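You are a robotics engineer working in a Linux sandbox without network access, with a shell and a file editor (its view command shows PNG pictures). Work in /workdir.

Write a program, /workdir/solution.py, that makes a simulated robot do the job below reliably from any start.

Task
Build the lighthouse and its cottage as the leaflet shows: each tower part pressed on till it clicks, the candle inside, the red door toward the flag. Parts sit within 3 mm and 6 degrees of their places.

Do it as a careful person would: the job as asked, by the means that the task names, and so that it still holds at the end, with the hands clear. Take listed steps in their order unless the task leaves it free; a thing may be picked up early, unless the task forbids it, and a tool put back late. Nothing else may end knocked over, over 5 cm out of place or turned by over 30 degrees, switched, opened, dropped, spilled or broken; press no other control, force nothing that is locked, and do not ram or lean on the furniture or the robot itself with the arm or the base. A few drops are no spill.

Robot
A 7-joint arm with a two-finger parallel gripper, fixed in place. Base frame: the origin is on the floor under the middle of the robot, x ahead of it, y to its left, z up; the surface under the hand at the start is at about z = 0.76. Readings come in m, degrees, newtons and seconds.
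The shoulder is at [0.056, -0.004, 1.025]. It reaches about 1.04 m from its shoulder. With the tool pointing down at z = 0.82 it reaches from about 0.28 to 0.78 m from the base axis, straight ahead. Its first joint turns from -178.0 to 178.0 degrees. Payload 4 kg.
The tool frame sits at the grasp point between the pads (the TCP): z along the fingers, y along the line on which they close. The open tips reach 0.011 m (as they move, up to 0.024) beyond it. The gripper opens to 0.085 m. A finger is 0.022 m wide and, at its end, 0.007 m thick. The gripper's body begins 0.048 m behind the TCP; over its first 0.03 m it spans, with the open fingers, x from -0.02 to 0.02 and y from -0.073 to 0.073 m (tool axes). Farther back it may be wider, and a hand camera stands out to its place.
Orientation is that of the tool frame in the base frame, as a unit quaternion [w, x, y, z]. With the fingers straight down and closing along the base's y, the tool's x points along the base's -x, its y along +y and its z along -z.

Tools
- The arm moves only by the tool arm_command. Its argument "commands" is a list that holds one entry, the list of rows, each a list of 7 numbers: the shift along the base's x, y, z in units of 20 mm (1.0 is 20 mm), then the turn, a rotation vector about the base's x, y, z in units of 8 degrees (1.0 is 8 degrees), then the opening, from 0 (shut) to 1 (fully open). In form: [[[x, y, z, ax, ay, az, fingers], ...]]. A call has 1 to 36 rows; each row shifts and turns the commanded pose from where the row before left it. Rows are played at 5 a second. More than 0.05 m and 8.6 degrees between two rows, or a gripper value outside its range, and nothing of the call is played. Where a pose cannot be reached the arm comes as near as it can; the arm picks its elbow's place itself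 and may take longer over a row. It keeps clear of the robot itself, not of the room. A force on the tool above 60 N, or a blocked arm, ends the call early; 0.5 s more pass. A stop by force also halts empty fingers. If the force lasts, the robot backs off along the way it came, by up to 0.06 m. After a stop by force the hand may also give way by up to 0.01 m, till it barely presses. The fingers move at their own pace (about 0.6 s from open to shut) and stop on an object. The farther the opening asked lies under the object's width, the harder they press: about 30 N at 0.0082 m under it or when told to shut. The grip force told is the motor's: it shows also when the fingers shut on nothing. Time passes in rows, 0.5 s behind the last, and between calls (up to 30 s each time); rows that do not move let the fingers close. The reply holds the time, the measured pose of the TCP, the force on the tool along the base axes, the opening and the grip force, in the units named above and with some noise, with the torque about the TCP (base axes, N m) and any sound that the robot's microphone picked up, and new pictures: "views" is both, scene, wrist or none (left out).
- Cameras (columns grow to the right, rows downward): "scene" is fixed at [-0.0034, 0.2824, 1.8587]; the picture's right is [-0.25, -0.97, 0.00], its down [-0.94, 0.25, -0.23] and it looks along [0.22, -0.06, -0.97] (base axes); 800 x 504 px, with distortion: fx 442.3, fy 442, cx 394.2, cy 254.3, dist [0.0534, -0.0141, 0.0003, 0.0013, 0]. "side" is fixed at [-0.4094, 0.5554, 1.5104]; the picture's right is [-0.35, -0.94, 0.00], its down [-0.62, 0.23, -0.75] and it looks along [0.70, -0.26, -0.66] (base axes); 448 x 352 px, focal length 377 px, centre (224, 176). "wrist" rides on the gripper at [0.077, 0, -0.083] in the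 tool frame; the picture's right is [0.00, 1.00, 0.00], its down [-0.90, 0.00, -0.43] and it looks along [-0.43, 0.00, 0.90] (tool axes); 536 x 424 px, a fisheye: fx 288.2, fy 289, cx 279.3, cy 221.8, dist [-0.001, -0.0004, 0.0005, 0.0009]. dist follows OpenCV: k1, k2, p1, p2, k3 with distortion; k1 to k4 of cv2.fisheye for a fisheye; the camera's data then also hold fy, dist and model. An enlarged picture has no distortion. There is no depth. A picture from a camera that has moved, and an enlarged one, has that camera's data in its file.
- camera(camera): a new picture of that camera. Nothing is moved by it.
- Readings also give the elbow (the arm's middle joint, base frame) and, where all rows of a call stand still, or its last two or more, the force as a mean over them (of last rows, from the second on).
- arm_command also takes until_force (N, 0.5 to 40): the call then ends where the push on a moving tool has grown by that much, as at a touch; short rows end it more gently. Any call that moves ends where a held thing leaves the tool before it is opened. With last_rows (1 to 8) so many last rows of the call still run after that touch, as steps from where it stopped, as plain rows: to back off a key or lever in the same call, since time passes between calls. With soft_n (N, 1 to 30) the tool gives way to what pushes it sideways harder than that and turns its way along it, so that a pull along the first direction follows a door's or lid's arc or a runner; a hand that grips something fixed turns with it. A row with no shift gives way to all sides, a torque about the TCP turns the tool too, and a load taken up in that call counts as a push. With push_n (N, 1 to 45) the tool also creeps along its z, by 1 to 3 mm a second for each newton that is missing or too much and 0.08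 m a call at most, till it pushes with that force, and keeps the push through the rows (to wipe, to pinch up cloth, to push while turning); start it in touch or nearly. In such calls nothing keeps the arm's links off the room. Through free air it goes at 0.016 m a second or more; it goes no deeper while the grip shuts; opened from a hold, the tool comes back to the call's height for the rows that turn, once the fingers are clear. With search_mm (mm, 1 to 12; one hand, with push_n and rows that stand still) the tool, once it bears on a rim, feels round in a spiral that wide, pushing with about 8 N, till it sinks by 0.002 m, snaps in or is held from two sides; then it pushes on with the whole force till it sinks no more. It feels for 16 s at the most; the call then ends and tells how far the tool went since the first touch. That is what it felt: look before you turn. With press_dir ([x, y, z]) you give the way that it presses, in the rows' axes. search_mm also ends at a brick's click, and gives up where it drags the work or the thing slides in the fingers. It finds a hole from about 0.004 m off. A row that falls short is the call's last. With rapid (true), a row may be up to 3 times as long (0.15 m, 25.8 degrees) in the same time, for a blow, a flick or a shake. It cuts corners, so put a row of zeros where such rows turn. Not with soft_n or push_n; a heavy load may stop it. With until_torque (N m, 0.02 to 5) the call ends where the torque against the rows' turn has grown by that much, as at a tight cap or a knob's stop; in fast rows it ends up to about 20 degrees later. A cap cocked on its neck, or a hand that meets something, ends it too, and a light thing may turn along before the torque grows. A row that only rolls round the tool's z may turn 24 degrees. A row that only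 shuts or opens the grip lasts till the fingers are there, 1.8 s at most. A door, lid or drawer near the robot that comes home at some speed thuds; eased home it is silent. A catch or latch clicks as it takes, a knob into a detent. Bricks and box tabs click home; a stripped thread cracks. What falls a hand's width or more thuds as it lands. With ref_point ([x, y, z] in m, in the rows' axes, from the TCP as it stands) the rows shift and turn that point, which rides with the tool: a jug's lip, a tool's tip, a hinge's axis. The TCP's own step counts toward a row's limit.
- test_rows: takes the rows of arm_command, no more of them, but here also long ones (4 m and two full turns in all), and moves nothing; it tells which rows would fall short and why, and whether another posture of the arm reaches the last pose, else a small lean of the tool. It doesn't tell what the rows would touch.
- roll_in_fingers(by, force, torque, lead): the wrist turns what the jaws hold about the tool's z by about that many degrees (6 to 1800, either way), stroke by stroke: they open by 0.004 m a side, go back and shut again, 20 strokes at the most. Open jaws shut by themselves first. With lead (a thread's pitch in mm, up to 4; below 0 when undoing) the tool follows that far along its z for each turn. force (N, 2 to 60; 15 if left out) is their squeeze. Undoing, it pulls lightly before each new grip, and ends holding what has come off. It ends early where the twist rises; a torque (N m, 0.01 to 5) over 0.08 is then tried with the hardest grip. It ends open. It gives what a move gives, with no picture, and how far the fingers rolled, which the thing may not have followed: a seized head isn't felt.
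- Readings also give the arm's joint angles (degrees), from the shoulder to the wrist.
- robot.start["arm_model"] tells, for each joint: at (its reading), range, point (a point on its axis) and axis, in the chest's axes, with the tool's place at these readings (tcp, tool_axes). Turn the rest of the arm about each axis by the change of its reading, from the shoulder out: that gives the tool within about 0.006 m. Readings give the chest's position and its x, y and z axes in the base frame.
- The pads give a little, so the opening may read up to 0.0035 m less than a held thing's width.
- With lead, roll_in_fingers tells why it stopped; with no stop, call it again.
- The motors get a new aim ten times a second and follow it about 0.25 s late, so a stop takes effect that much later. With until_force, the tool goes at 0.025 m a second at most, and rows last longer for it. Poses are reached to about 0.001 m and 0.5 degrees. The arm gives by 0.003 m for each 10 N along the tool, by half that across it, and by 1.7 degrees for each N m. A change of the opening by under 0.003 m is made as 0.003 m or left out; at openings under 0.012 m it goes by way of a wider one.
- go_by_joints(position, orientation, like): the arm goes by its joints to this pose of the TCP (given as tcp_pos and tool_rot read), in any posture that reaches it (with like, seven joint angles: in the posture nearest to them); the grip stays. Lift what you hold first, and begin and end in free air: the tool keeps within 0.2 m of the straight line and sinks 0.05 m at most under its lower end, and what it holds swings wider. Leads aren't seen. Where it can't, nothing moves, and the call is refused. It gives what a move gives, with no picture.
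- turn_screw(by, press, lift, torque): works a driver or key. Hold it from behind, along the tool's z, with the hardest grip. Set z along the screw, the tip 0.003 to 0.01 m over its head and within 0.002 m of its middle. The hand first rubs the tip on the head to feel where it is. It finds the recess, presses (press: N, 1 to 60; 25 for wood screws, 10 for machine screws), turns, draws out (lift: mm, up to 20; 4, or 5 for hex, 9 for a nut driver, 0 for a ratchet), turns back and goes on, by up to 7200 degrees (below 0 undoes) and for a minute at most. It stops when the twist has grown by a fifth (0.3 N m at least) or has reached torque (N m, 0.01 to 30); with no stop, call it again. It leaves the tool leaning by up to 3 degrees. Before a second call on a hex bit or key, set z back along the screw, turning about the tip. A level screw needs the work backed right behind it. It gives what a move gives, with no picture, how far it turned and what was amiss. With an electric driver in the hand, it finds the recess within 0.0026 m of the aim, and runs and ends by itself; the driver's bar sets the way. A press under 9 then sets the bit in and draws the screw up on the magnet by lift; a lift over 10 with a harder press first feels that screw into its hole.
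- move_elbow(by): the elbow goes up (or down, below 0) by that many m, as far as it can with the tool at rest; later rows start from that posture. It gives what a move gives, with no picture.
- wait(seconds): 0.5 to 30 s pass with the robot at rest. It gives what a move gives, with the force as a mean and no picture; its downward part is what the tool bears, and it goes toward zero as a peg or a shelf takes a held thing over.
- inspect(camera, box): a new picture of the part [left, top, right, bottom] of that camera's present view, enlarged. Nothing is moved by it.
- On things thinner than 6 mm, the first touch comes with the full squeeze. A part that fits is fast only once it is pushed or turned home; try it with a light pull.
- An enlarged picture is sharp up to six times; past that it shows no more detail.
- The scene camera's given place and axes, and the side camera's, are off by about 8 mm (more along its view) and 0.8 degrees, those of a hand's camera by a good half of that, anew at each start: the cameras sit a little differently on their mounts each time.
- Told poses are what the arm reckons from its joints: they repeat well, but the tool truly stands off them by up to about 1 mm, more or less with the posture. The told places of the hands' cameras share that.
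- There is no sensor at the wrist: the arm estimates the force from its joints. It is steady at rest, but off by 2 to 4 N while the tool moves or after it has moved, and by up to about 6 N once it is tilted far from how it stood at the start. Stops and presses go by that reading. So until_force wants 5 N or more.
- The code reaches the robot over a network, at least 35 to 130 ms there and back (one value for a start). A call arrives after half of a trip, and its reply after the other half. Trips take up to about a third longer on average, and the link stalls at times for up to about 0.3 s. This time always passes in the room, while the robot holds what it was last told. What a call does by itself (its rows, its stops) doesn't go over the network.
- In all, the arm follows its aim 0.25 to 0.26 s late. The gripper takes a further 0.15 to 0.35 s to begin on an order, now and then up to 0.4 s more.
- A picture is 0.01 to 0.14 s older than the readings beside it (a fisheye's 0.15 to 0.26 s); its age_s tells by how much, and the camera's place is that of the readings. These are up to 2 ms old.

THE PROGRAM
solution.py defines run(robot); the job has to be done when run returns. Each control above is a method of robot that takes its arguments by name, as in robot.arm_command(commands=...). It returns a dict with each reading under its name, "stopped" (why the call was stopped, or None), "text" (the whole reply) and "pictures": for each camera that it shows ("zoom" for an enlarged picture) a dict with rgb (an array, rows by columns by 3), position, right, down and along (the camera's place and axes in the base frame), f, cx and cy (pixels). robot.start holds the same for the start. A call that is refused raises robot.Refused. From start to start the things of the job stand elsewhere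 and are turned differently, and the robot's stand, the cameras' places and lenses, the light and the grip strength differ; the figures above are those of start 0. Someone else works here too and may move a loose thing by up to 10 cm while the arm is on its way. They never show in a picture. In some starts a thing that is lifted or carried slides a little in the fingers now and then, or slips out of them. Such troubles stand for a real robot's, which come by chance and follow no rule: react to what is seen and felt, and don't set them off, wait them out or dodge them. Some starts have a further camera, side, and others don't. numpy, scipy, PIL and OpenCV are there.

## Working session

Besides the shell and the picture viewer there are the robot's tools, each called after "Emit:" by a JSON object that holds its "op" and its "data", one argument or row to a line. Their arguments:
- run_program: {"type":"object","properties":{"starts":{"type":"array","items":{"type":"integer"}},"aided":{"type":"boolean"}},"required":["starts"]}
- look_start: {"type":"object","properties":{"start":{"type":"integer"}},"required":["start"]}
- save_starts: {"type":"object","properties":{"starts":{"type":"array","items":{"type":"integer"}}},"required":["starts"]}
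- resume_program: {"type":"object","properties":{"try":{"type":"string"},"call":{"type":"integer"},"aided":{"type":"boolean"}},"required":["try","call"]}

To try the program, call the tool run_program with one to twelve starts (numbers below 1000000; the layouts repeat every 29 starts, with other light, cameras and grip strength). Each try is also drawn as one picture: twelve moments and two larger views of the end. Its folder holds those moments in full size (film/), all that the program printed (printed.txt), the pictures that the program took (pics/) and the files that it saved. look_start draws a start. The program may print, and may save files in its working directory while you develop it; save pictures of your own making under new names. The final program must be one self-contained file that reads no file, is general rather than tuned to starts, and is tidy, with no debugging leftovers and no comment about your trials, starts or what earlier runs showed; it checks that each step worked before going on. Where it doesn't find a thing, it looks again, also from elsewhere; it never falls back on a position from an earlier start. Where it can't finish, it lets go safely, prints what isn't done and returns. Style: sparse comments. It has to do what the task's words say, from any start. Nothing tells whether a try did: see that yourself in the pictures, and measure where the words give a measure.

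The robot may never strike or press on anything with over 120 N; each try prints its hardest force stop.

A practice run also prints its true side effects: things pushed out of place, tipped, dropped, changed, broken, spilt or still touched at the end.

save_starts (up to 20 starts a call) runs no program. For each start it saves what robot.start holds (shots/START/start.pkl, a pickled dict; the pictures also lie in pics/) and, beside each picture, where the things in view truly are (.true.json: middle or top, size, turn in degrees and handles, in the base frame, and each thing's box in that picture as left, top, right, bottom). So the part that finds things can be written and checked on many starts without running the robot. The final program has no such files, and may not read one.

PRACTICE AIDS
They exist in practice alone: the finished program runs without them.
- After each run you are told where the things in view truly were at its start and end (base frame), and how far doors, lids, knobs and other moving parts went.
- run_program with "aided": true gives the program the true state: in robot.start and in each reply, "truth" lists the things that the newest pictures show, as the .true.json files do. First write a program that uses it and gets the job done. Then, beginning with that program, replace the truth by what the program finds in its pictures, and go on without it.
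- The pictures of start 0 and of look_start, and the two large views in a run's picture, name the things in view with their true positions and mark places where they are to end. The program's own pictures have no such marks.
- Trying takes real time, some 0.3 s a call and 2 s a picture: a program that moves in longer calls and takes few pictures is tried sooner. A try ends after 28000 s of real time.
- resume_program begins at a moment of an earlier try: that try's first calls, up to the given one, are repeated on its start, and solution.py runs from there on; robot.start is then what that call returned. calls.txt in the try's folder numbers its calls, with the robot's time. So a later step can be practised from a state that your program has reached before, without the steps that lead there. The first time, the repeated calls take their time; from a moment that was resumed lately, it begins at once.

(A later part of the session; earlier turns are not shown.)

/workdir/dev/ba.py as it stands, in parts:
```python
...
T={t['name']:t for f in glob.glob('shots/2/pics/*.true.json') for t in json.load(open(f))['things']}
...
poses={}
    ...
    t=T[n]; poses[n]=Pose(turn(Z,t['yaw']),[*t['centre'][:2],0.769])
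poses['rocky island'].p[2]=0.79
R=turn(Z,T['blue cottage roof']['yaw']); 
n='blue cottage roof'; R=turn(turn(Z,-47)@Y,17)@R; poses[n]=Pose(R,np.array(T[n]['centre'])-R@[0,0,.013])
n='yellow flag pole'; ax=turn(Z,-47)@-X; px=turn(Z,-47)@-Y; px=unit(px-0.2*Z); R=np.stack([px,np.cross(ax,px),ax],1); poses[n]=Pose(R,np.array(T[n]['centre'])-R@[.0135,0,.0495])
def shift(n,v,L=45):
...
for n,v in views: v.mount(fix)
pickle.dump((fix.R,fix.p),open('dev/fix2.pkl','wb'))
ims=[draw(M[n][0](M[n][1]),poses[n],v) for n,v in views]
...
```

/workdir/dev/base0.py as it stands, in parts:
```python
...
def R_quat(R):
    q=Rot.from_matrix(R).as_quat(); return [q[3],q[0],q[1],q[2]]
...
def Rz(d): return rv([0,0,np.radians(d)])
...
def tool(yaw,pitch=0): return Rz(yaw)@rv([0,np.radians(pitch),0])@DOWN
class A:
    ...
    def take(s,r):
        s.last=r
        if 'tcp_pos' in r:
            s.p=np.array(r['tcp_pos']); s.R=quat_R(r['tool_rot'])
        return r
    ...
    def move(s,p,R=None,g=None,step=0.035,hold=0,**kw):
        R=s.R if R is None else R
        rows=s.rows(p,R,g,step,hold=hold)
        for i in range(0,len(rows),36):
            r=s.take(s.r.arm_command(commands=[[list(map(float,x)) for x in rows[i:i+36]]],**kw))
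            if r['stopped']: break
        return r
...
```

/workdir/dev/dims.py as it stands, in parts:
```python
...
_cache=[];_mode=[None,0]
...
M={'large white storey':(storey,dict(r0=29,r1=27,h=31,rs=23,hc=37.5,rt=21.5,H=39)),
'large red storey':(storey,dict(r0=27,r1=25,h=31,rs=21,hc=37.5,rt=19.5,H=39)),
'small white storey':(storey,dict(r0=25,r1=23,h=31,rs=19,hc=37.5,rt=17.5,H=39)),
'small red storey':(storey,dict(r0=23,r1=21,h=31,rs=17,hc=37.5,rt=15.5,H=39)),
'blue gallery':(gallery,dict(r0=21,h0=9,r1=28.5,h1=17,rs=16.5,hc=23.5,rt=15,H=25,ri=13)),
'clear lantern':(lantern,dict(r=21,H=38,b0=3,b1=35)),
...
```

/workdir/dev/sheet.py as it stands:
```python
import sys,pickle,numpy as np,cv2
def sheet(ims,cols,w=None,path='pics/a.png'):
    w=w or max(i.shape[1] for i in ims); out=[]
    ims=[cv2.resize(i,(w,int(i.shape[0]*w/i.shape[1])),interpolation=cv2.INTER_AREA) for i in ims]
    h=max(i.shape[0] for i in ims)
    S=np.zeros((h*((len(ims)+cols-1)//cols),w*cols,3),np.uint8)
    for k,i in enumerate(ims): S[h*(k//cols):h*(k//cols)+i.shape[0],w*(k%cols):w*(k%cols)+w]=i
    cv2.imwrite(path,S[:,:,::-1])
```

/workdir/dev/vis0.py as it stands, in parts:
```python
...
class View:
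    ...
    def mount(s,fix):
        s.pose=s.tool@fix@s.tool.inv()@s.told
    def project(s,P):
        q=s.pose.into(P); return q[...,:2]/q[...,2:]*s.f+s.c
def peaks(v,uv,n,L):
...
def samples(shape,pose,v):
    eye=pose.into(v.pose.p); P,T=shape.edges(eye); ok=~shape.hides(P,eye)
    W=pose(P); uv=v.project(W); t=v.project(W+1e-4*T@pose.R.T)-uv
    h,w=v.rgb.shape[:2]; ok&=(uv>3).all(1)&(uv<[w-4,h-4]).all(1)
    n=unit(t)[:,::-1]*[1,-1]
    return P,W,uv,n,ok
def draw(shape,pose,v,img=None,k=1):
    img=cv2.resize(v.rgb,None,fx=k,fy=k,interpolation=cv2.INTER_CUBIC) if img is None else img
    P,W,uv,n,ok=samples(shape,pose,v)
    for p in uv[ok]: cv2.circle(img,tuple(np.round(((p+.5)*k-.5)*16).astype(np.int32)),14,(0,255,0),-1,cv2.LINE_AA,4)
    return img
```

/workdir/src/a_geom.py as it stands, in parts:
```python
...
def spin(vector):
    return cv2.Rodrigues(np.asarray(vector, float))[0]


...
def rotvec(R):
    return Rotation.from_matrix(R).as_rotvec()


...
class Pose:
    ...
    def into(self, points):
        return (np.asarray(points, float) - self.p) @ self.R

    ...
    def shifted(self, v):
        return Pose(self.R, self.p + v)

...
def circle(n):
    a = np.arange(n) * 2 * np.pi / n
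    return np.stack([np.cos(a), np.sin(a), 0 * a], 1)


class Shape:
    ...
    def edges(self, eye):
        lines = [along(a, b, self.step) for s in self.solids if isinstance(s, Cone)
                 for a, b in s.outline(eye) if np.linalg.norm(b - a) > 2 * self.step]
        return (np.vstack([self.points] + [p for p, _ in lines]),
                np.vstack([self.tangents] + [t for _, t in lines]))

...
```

View /workdir/pics/a.png

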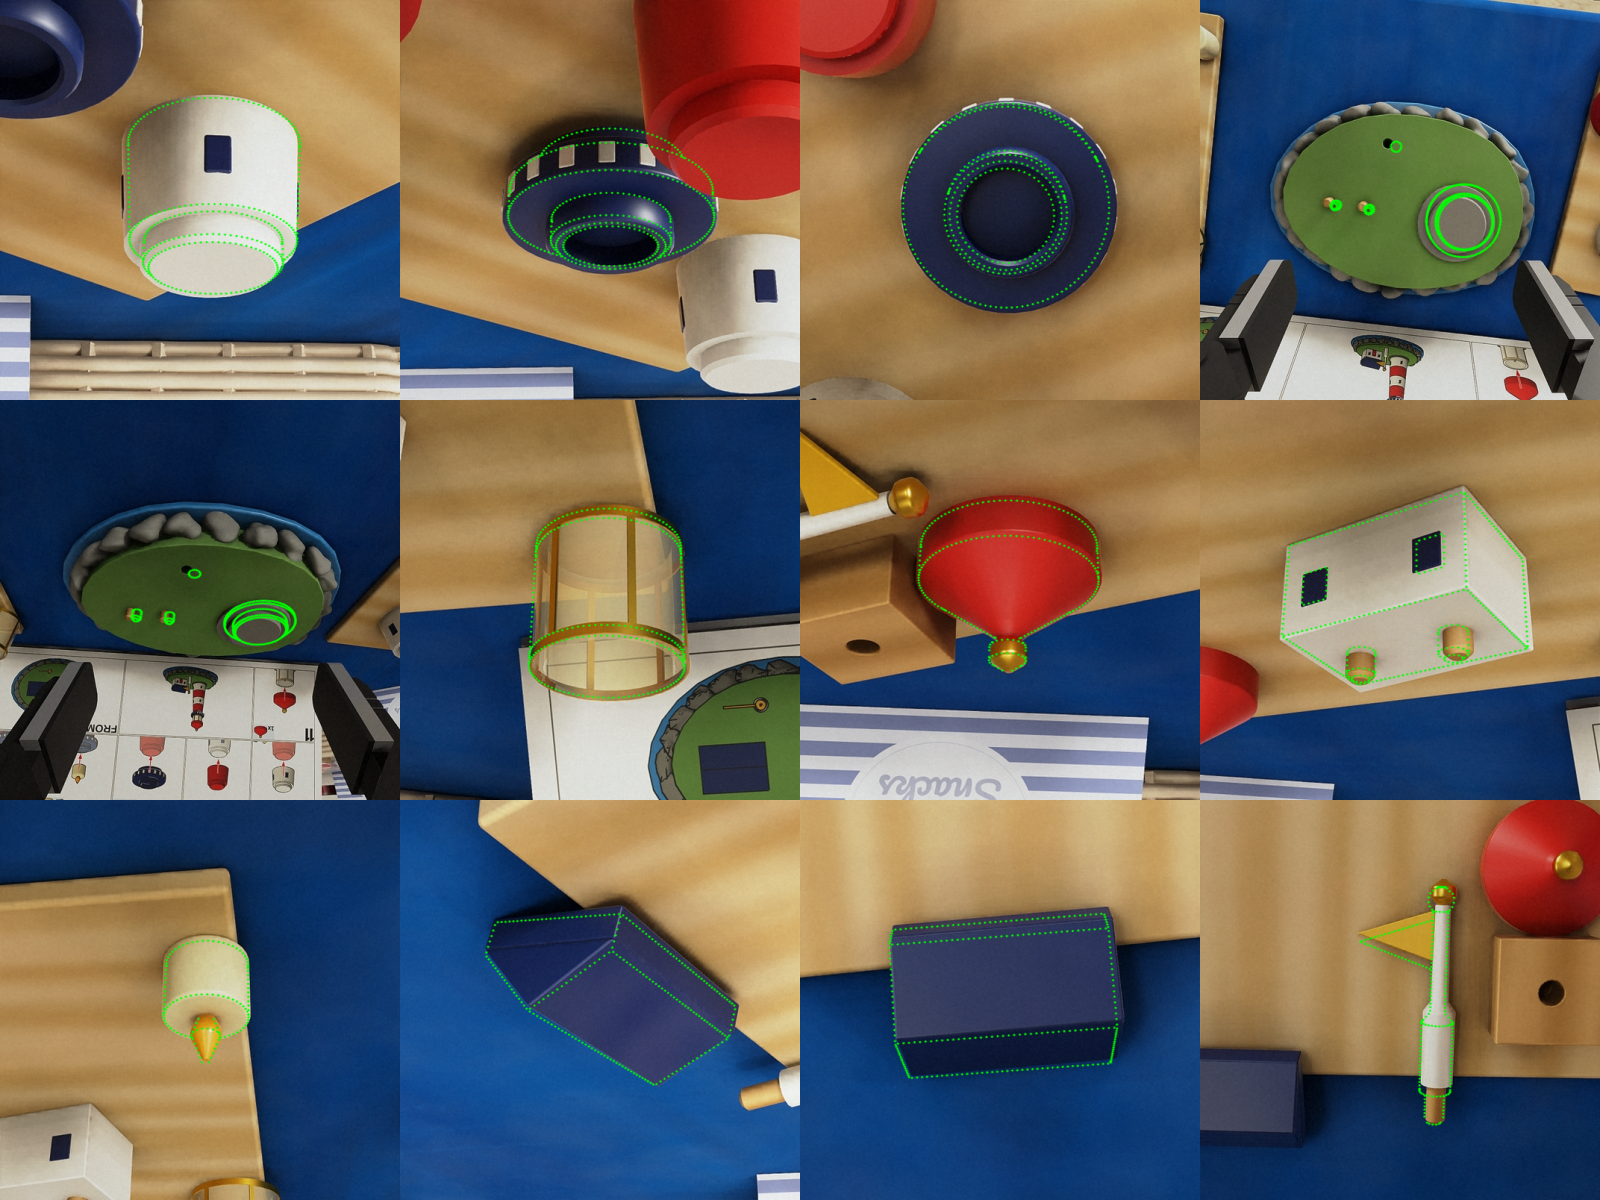

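```bash
cd /workdir; cat >> dev/ba.py <<'E'
M['rocky island'][1].update(tx=-52,cx=48,hx=17,hy=-50,r0=34.5,r1=34.5)
M['yellow flag pole'][1].update(hp=15,hs=47,hn=51,f0=69,f1=88,ft=79)
M['blue cottage roof'][1].update(h=8)
idx={};N=6
for n in M:
    idx[n]=N; N+=6+len(M[n][1])
vi=N; N+=3*len(views)
voff=np.zeros((len(views),3)); d0=copy.deepcopy({n:M[n][1] for n in M}); p0=copy.deepcopy(poses)
def pts(n,d,eye): return M[n][0](d).edges(eye)[0]
for it,sig in enumerate([6,6,5,4,3,3,2,2,1.5,1.5,1,1,1,.8,.8]):
    H=np.zeros((N,N)); b=np.zeros(N); q={}
    for k,(n,v) in enumerate(views):
        v.mount(fix); v.pose=v.pose.shifted(voff[k]); d=M[n][1]; pose=poses[n]; eye=pose.into(v.pose.p)
        sh=M[n][0](d); P,W,uv,nn,ok=samples(sh,pose,v)
        _cache.clear(); _mode[0]='rec'; pts(n,d,eye); dP=[]
        for key in d:
            _mode[:]=['play',0]; e=dict(d); e[key]+=1e-3; dP.append((pts(n,e,eye)-P)[ok]/1e-3@pose.R.T)
        _mode[0]=None
        W,uv,nn=W[ok],uv[ok],nn[ok]
        off,s=peaks(v,uv,nn,20); w=s*np.exp(-.5*(off/sig)**2); tot=w.sum(1); r=(w*off).sum(1)/(tot+1e-9); wt=tot/(tot+.1)/sig**2*.2
        q.setdefault(n,[]).append(round(float((tot>.15).mean()),2))
        c=v.pose.into(W); g=(np.c_[nn,-(nn*c[:,:2]).sum(1)/c[:,2]]*v.f/c[:,2:])@v.pose.R.T
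        J=np.zeros((len(W),N)); i=idx[n]
        J[:,i:i+3]=np.cross(W-pose.p,g); J[:,i+3:i+6]=g
        for j,D in enumerate(dP): J[:,i+6+j]=(D*g).sum(1)
        J[:,:3]=-np.cross(W-v.tool.p,g)@v.tool.R; J[:,3:6]=-g@v.tool.R; J[:,vi+3*k:vi+3*k+3]=-g
        H+=J.T@(J*wt[:,None]); b+=J.T@(r*wt)
    def prior(i,cur,s): H[i,i]+=1/s**2; b[i]-=cur/s**2
    for j in range(3): prior(j,rotvec(fix.R)[j],.02); prior(3+j,fix.p[j],.01)
    for k in range(voff.size): prior(vi+k,voff.flat[k],.0004)
    for n in M:
        i=idx[n]; free='roof' in n or 'flag' in n; w=rotvec(poses[n].R@p0[n].R.T); dp=poses[n].p-p0[n].p
        for j in range(3):
            prior(i+j,w[j],.1 if free else (1e-4 if j<2 else .003 if 'island' in n else .03)); prior(i+3+j,dp[j],.003 if free or (j==2 and 'island' in n) else (.0004 if j<2 else .0002))
        for j,key in enumerate(M[n][1]): prior(i+6+j,M[n][1][key]-d0[n][key],2.)
    x=np.linalg.solve(H,b)
    fix=Pose(spin(x[:3]),x[3:6])@fix; voff+=x[vi:].reshape(-1,3)
    for n in M:
        i=idx[n]; poses[n]=Pose(spin(x[i:i+3])@poses[n].R,poses[n].p+x[i+3:i+6])
        for j,key in enumerate(M[n][1]): M[n][1][key]+=x[i+6+j]
print(np.degrees(rotvec(fix.R)),fix.p*1e3,'voff rms',voff.std(0)*1e3,np.abs(voff).max()*1e3)
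for n in M: print(n,{k:round(float(v),1) for k,v in M[n][1].items()},((poses[n].p-p0[n].p)*1e3).round(1),q[n])
ims=[draw(M[n][0](M[n][1]),poses[n],v) for n,v in views]
sheet([ims[i] for i in (0,6,7,15,18,19,22,25,28,31,32,35)],4,400)
pickle.dump((fix.R,fix.p),open('dev/fix2.pkl','wb'))
E
python3 dev/ba.py | tail -13
```

```text
[ 0.7197907  -1.6555924  -0.52535475] [ 9.69627347 -1.25538271 -5.87454783] [5. 1. 3. 1. 5. 4. 1. 1. 3. 7. 6. 4. 3. 0. 4. 0. 7. 4. 1. 2. 5. 3. 5. 7.
 0. 2. 2. 9. 0. 0. 2. 1. 4. 5. 2. 2. 0. 3. 1. 4. 3. 3. 1. 3. 1.]Traceback (most recent call last):
  File "/workdir/dev/ba.py", line 50, in <module>
    _mode[:]=['play',0]; e=dict(d); e[key]+=1e-3; dP.append((pts(n,e,eye)-P)[ok]/1e-3@pose.R.T)
                                                             ~~~^^^^^^^^^
  File "/workdir/dev/ba.py", line 42, in pts
    def pts(n,d,eye): return M[n][0](d).edges(eye)[0]
                             ~~~~~~~~~~~~~~~~^^^^^
  File "<string>", line 221, in edges
  File "<string>", line 157, in along
  File "<string>", line 7, in int
IndexError: list index out of range
```

```bash
cd /workdir; sed -i 's/> 2 \* self.step\]/> 1.713 * self.step]/' src/a_geom.py; python3 dev/ba.py | tail -13
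```

```text
[ 0.17018385  0.06935272 -0.15112465] [ 3.11386029 -1.76093045 -3.05525646] voff rms [0.28222949 0.28572253 0.22735823] 0.8300857278232011
large white storey {'r0': 29.2, 'r1': 27.3, 'h': 32.3, 'rs': 23.0, 'hc': 37.9, 'rt': 23.0, 'H': 38.0} [0.3 0.9 0. ] [0.64, 0.88, 0.81]
large red storey {'r0': 27.2, 'r1': 25.2, 'h': 32.4, 'rs': 20.9, 'hc': 37.9, 'rt': 19.4, 'H': 39.5} [-0.5  0.6 -0. ] [0.89, 0.93, 0.91]
small white storey {'r0': 25.2, 'r1': 23.2, 'h': 32.2, 'rs': 18.9, 'hc': 37.8, 'rt': 17.4, 'H': 39.4} [0.1 0.8 0.1] [0.83, 0.82, 0.86]
small red storey {'r0': 23.1, 'r1': 21.2, 'h': 32.4, 'rs': 16.9, 'hc': 38.0, 'rt': 16.9, 'H': 38.0} [-0.5  1.   0.1] [0.75, 0.96, 0.91]
blue gallery {'r0': 20.9, 'h0': 9.1, 'r1': 29.1, 'h1': 18.0, 'rs': 17.1, 'hc': 25.2, 'rt': 15.0, 'H': 25.0, 'ri': 13.0} [-0.   0.9  0. ] [0.59, 0.74, 0.69]
clear lantern {'r': 21.1, 'H': 38.7, 'b0': 3.4, 'b1': 35.3} [-0.1  0.7  0. ] [0.83, 0.9, 0.81]
red dome {'r0': 25.9, 'r1': 25.9, 'h0': 11.1, 'r2': 3.4, 'h1': 28.4, 'rk': 4.9, 'k0': 31.7, 'k1': 35.2, 'H': 38.7} [-0.1  1.  -0. ] [0.88, 0.93, 0.91]
battery candle {'r': 12.3, 'h': 18.5, 'rf': 4.5, 'hf': 24.4, 'rt': 0.8, 'H': 33.0} [0.  0.5 0.1] [0.72, 0.92, 0.86]
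white cottage {'a': 28.1, 'b': 20.0, 'h': 30.2, 'r': 4.0, 'hc': 35.7, 'rt': 2.5, 'H': 37.3, 'px': 15.2, 'w0': 13.1, 'w1': 21.3, 'z0': 11.4, 'z1': 21.9} [0.3 0.8 0. ] [0.9, 0.85, 0.94]
blue cottage roof {'a': 30.4, 'b': 22.2, 'h': 8.5, 'H': 25.9} [ 1.   1.  -0.9] [0.78, 0.89, 0.77]
yellow flag pole {'rp': 4.0, 'hp': 16.8, 'rs': 6.6, 'hs': 47.1, 'r': 3.3, 'hn': 51.6, 'k0': 92.3, 'rk': 4.9, 'k1': 96.7, 'H': 99.5, 'f0': 67.5, 'f1': 87.9, 'fx': 34.6, 'ft': 77.8} [-0.   0.6 -0.3] [0.79, 0.85, 0.82]
rocky island {'tx': -49.6, 'ty': 12.7, 'r0': 34.2, 'r1': 34.3, 'h': 3.9, 'rs': 24.7, 'hc': 9.4, 'rt': 24.9, 'H': 9.9, 'cx': 48.5, 'cy': 6.7, 'px': 15.1, 'r': 3.9, 'pc': 7.8, 'prt': 4.2, 'pH': 7.5, 'rh': 4.2, 'hx': 18.2, 'hy': -50.0} [ 0.1 -0.1 -0.4] [0.97, 0.94, 0.95, 0.81]
```

```bash
cd /workdir; cat > dev/e2.py <<'E'
def run(robot):
    a=A(robot); out=[]
    S=robot.start['pictures']['scene']
    ax=np.stack([S['right'],S['down'],S['along']],1)
    def shot(tag,c,half=0.17):
        q=ax.T@(c-S['position']); u=q[:2]/q[2]*S['f']+[S['cx'],S['cy']]; h=half*S['f']/q[2]
        r=robot.inspect(camera='scene',box=[int(max(0,u[0]-h*1.58)),int(max(0,u[1]-h)),int(min(800,u[0]+h*1.58)),int(min(504,u[1]+h))])
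        out.append(dict(tag=tag,p=a.p,R=a.R,pic=r['pictures']['zoom'],gap=a.last['finger_gap']))
    r=robot.test_rows(commands=[[[10,0,0,0,0,0,1],[30,0,0,0,0,0,1]]]); print(r)
    r=robot.test_rows(commands=[[[1,0,0,0,0,0,1],[0,0,0,0,0,20,1]]]); print(r)
    r=robot.test_rows(commands=[[[1,0,0,0,0,0,1]]]); print(r)
    p=np.array([0.25,0.72,1.15]); z=np.array([.45,.9,0.]); z/=np.linalg.norm(z)
    v=S['position']-p; z=z-v*(z@v)/(v@v); z/=np.linalg.norm(z); x=v/np.linalg.norm(v)
    R=np.stack([x,np.cross(z,x),z],1)
    r=a.take(robot.go_by_joints(position=list(p),orientation=R_quat(R))); print(r['text'])
    for g in (1,.6,.15):
        a.move(p,R,g=g,hold=5); shot('top',a.p-a.R[:,2]*.08,.11)
        w=robot.inspect(camera='wrist',box=[100,150,460,424]); out.append(dict(tag='w',p=a.p,R=a.R,pic=w['pictures']['zoom'],gap=a.last['finger_gap']))
        print(g,a.last['finger_gap'])
    a.move(p,R@Rz(90),g=.6,hold=5); shot('side',a.p-a.R[:,2]*.12)
    a.move(p,R@Rz(180),g=.6,hold=5); shot('back',a.p-a.R[:,2]*.12)
    p0=a.p.copy()
    for i in range(6):
        r=a.take(robot.arm_command(commands=[[[0,0,0,0,0,0,.6]]])); print((a.p-p0).round(4),end=' ')
    print()
    for i in range(6):
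        r=a.take(robot.arm_command(commands=[[[0.01,0,0,0,0,0,.6]]])); print((a.p-p0).round(4),end=' ')
    pickle.dump(out,open('views.pkl','wb'))
E
cat dev/base0.py dev/e2.py > solution.py
```

```text
(no output)
```

Emit:
{"op": "run_program", "data": {
  "starts": [2]
}}

```text
start 2: the program crashed; ended at 1 s after 4 calls; force stops 0; side effects: none; picture: runs/005_start2/film.png
truly, at the start (base frame, m): rocky island middle [0.373, 0.472, 0.78], turned -45.0 degrees; battery candle middle [0.425, 0.252, 0.785], turned -173.0 degrees; white cottage middle [0.556, 0.271, 0.787], turned 146.0 degrees; blue cottage roof middle [0.64, 0.078, 0.779], turned 42.0 degrees; yellow flag pole middle [0.663, 0.16, 0.773], turned -138.0 degrees; large white storey middle [0.229, 0.631, 0.788], turned -50.0 degrees; large red storey middle [0.167, 0.532, 0.788], turned -135.0 degrees; small white storey middle [0.101, 0.723, 0.788], turned -102.0 degrees; small red storey middle [0.095, 0.591, 0.788], turned -149.0 degrees; blue gallery middle [0.135, 0.65, 0.781], turned -50.0 degrees; clear lantern middle [0.562, 0.372, 0.788], turned -72.0 degrees; red dome middle [0.666, 0.236, 0.788], turned -53.0 degrees; cottage board middle [0.578, 0.221, 0.775], turned -47.0 degrees; lighthouse leaflet middle [0.558, 0.601, 0.893], turned -45.0 degrees
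truly, at the end (base frame, m): rocky island middle [0.373, 0.472, 0.78], turned -45.0 degrees; battery candle middle [0.425, 0.252, 0.785], turned -173.0 degrees; white cottage middle [0.556, 0.271, 0.787], turned 146.0 degrees; blue cottage roof middle [0.64, 0.078, 0.779], turned 42.0 degrees; yellow flag pole middle [0.663, 0.16, 0.773], turned -138.0 degrees; large white storey middle [0.229, 0.631, 0.788], turned -50.0 degrees; large red storey middle [0.167, 0.532, 0.788], turned -135.0 degrees; small white storey middle [0.101, 0.723, 0.788], turned -102.0 degrees; small red storey middle [0.095, 0.591, 0.788], turned -149.0 degrees; blue gallery middle [0.135, 0.65, 0.781], turned -50.0 degrees; clear lantern middle [0.562, 0.372, 0.788], turned -72.0 degrees; red dome middle [0.666, 0.236, 0.788], turned -53.0 degrees; cottage board middle [0.578, 0.221, 0.775], turned -47.0 degrees; lighthouse leaflet middle [0.558, 0.601, 0.893], turned -45.0 degrees
{'stopped': None, 'text': 'would fall short: row 1, 2 (row 1: joint 4 at its end (1 is at the shoulder); short by 0.009 m and 0.0 degrees; no clear posture reaches the last pose from here)', 'would fall short': 'row 1, 2 (row 1: joint 4 at its end (1 is at the shoulder); short by 0.009 m and 0.0 degrees; no clear posture reaches the last pose from here)', 'pictures': {}}
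{'stopped': None, 'text': 'would fall short: row 2 (row 2: joint 6, 7 at its end (1 is at the shoulder); short by 0.001 m and 81.0 degrees; another posture of the arm reaches the last pose)', 'would fall short': 'row 2 (row 2: joint 6, 7 at its end (1 is at the shoulder); short by 0.001 m and 81.0 degrees; another posture of the arm reaches the last pose)', 'pictures': {}}
{'stopped': None, 'text': 'every row is in reach', 'every row is in reach': '', 'pictures': {}}
Traceback (most recent call last):
  File "solution.py", line 53, in run
    r=a.take(robot.go_by_joints(position=list(p),orientation=R_quat(R))); print(r['text'])
             ~~~~~~~~~~~~~~~~~~^^^^^^^^^^^^^^^^^^^^^^^^^^^^^^^^^^^^^^^^
Refused: it found no way there; nothing moved
```

```bash
cd /workdir; python3 - <<'E'
s=open('dev/e2.py').read()
s=s.replace("""    r=robot.test_rows(commands=[[[10,0,0,0,0,0,1],[30,0,0,0,0,0,1]]]); print(r)
    r=robot.test_rows(commands=[[[1,0,0,0,0,0,1],[0,0,0,0,0,20,1]]]); print(r)
    r=robot.test_rows(commands=[[[1,0,0,0,0,0,1]]]); print(r)
""","")
s=s.replace("p=np.array([0.25,0.72,1.15]); z=np.array([.45,.9,0.])","p=np.array([0.2,0.8,1.12]); z=np.array([.1,.9,-0.3])")
s=s.replace("r=a.take(robot.go_by_joints(position=list(p),orientation=R_quat(R))); print(r['text'])","a.move([.2,.5,1.1],tool(0)); a.move([.2,.55,1.1],tool(-100)); r=a.move(p,R); print(r['joint angles'],a.p-p)")
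open('dev/e2.py','w').write(s)
E
cat dev/base0.py dev/e2.py > solution.py
```

```text
(no output)
```

Emit:
{"op": "run_program", "data": {
  "starts": [2],
  "aided": true
}}

```text
start 2: the program ran to its end; ended at 36 s after 28 calls; force stops 0; side effects: none; picture: runs/006_start2/film.png
truly, at the start (base frame, m): rocky island middle [0.373, 0.472, 0.78], turned -45.0 degrees; battery candle middle [0.425, 0.252, 0.785], turned -173.0 degrees; white cottage middle [0.556, 0.271, 0.787], turned 146.0 degrees; blue cottage roof middle [0.64, 0.078, 0.779], turned 42.0 degrees; yellow flag pole middle [0.663, 0.16, 0.773], turned -138.0 degrees; large white storey middle [0.229, 0.631, 0.788], turned -50.0 degrees; large red storey middle [0.167, 0.532, 0.788], turned -135.0 degrees; small white storey middle [0.101, 0.723, 0.788], turned -102.0 degrees; small red storey middle [0.095, 0.591, 0.788], turned -149.0 degrees; blue gallery middle [0.135, 0.65, 0.781], turned -50.0 degrees; clear lantern middle [0.562, 0.372, 0.788], turned -72.0 degrees; red dome middle [0.666, 0.236, 0.788], turned -53.0 degrees; cottage board middle [0.578, 0.221, 0.775], turned -47.0 degrees; lighthouse leaflet middle [0.558, 0.601, 0.893], turned -45.0 degrees
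truly, at the end (base frame, m): rocky island middle [0.373, 0.472, 0.78], turned -45.0 degrees; battery candle middle [0.425, 0.252, 0.785], turned -173.0 degrees; white cottage middle [0.556, 0.271, 0.787], turned 146.0 degrees; blue cottage roof middle [0.64, 0.078, 0.779], turned 42.0 degrees; yellow flag pole middle [0.663, 0.16, 0.773], turned -138.0 degrees; large white storey middle [0.229, 0.631, 0.788], turned -50.0 degrees; large red storey middle [0.167, 0.532, 0.788], turned -135.0 degrees; small white storey middle [0.101, 0.723, 0.788], turned -102.0 degrees; small red storey middle [0.095, 0.591, 0.788], turned -149.0 degrees; blue gallery middle [0.135, 0.65, 0.781], turned -50.0 degrees; clear lantern middle [0.562, 0.372, 0.788], turned -72.0 degrees; red dome middle [0.666, 0.236, 0.788], turned -53.0 degrees; wrapped whale biscuit middle [0.224, 0.934, 0.831], turned -8.0 degrees; striped menu card middle [0.274, 0.848, 0.802], turned -10.0 degrees; wrapped lifebuoy biscuit middle [0.223, 0.931, 0.813], turned -10.0 degrees; wrapped sailboat biscuit middle [0.341, 0.912, 0.831], turned -9.0 degrees
[39.1, 88.6, -76.0, 78.0, 66.6, -43.8, 43.7] [ 0.0005 -0.0004  0.0003]
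1 0.0851
0.6 0.0513
0.15 0.0131
[0. 0. 0.] [0. 0. 0.] [0. 0. 0.] [0. 0. 0.] [0. 0. 0.] [0. 0. 0.] 
[0. 0. 0.] [0. 0. 0.] [0. 0. 0.] [0.0012 0.0003 0.    ] [ 0.0011  0.0003 -0.0001] [0.0011 0.0002 0.    ]
```

```bash
cd /workdir; cat > dev/g1.py <<'E'
exec(open('/workdir/dev/vis0.py').read())
V=pickle.load(open('runs/006_start2/views.pkl','rb'))
fix=Pose(*pickle.load(open('dev/fix2.pkl','rb')))
ims=[]
for d in V:
    T=Pose(d['R'],d['p']); v=View(d['pic'],T)
    im=v.rgb.copy()
    if d['tag']=='w': v.mount(fix)
    else:
        side=d['tag']=='side'
        for z in np.arange(-.3,.03,.02):
            for u in np.arange(-.12,.121,.02):
                p=v.project(T([u,0,z] if side else [0,u,z])); cv2.circle(im,(int(p[0]),int(p[1])),4 if abs(u)+abs(z)<1e-6 else 2,(0,255,0),-1)
    ims.append(im)
sheet([ims[i] for i in (0,4,6,7)],2,800)
sheet([ims[i] for i in (1,3,5)],3,500,'pics/b.png')
E
python3 dev/g1.py
```

```text
(no output)
```

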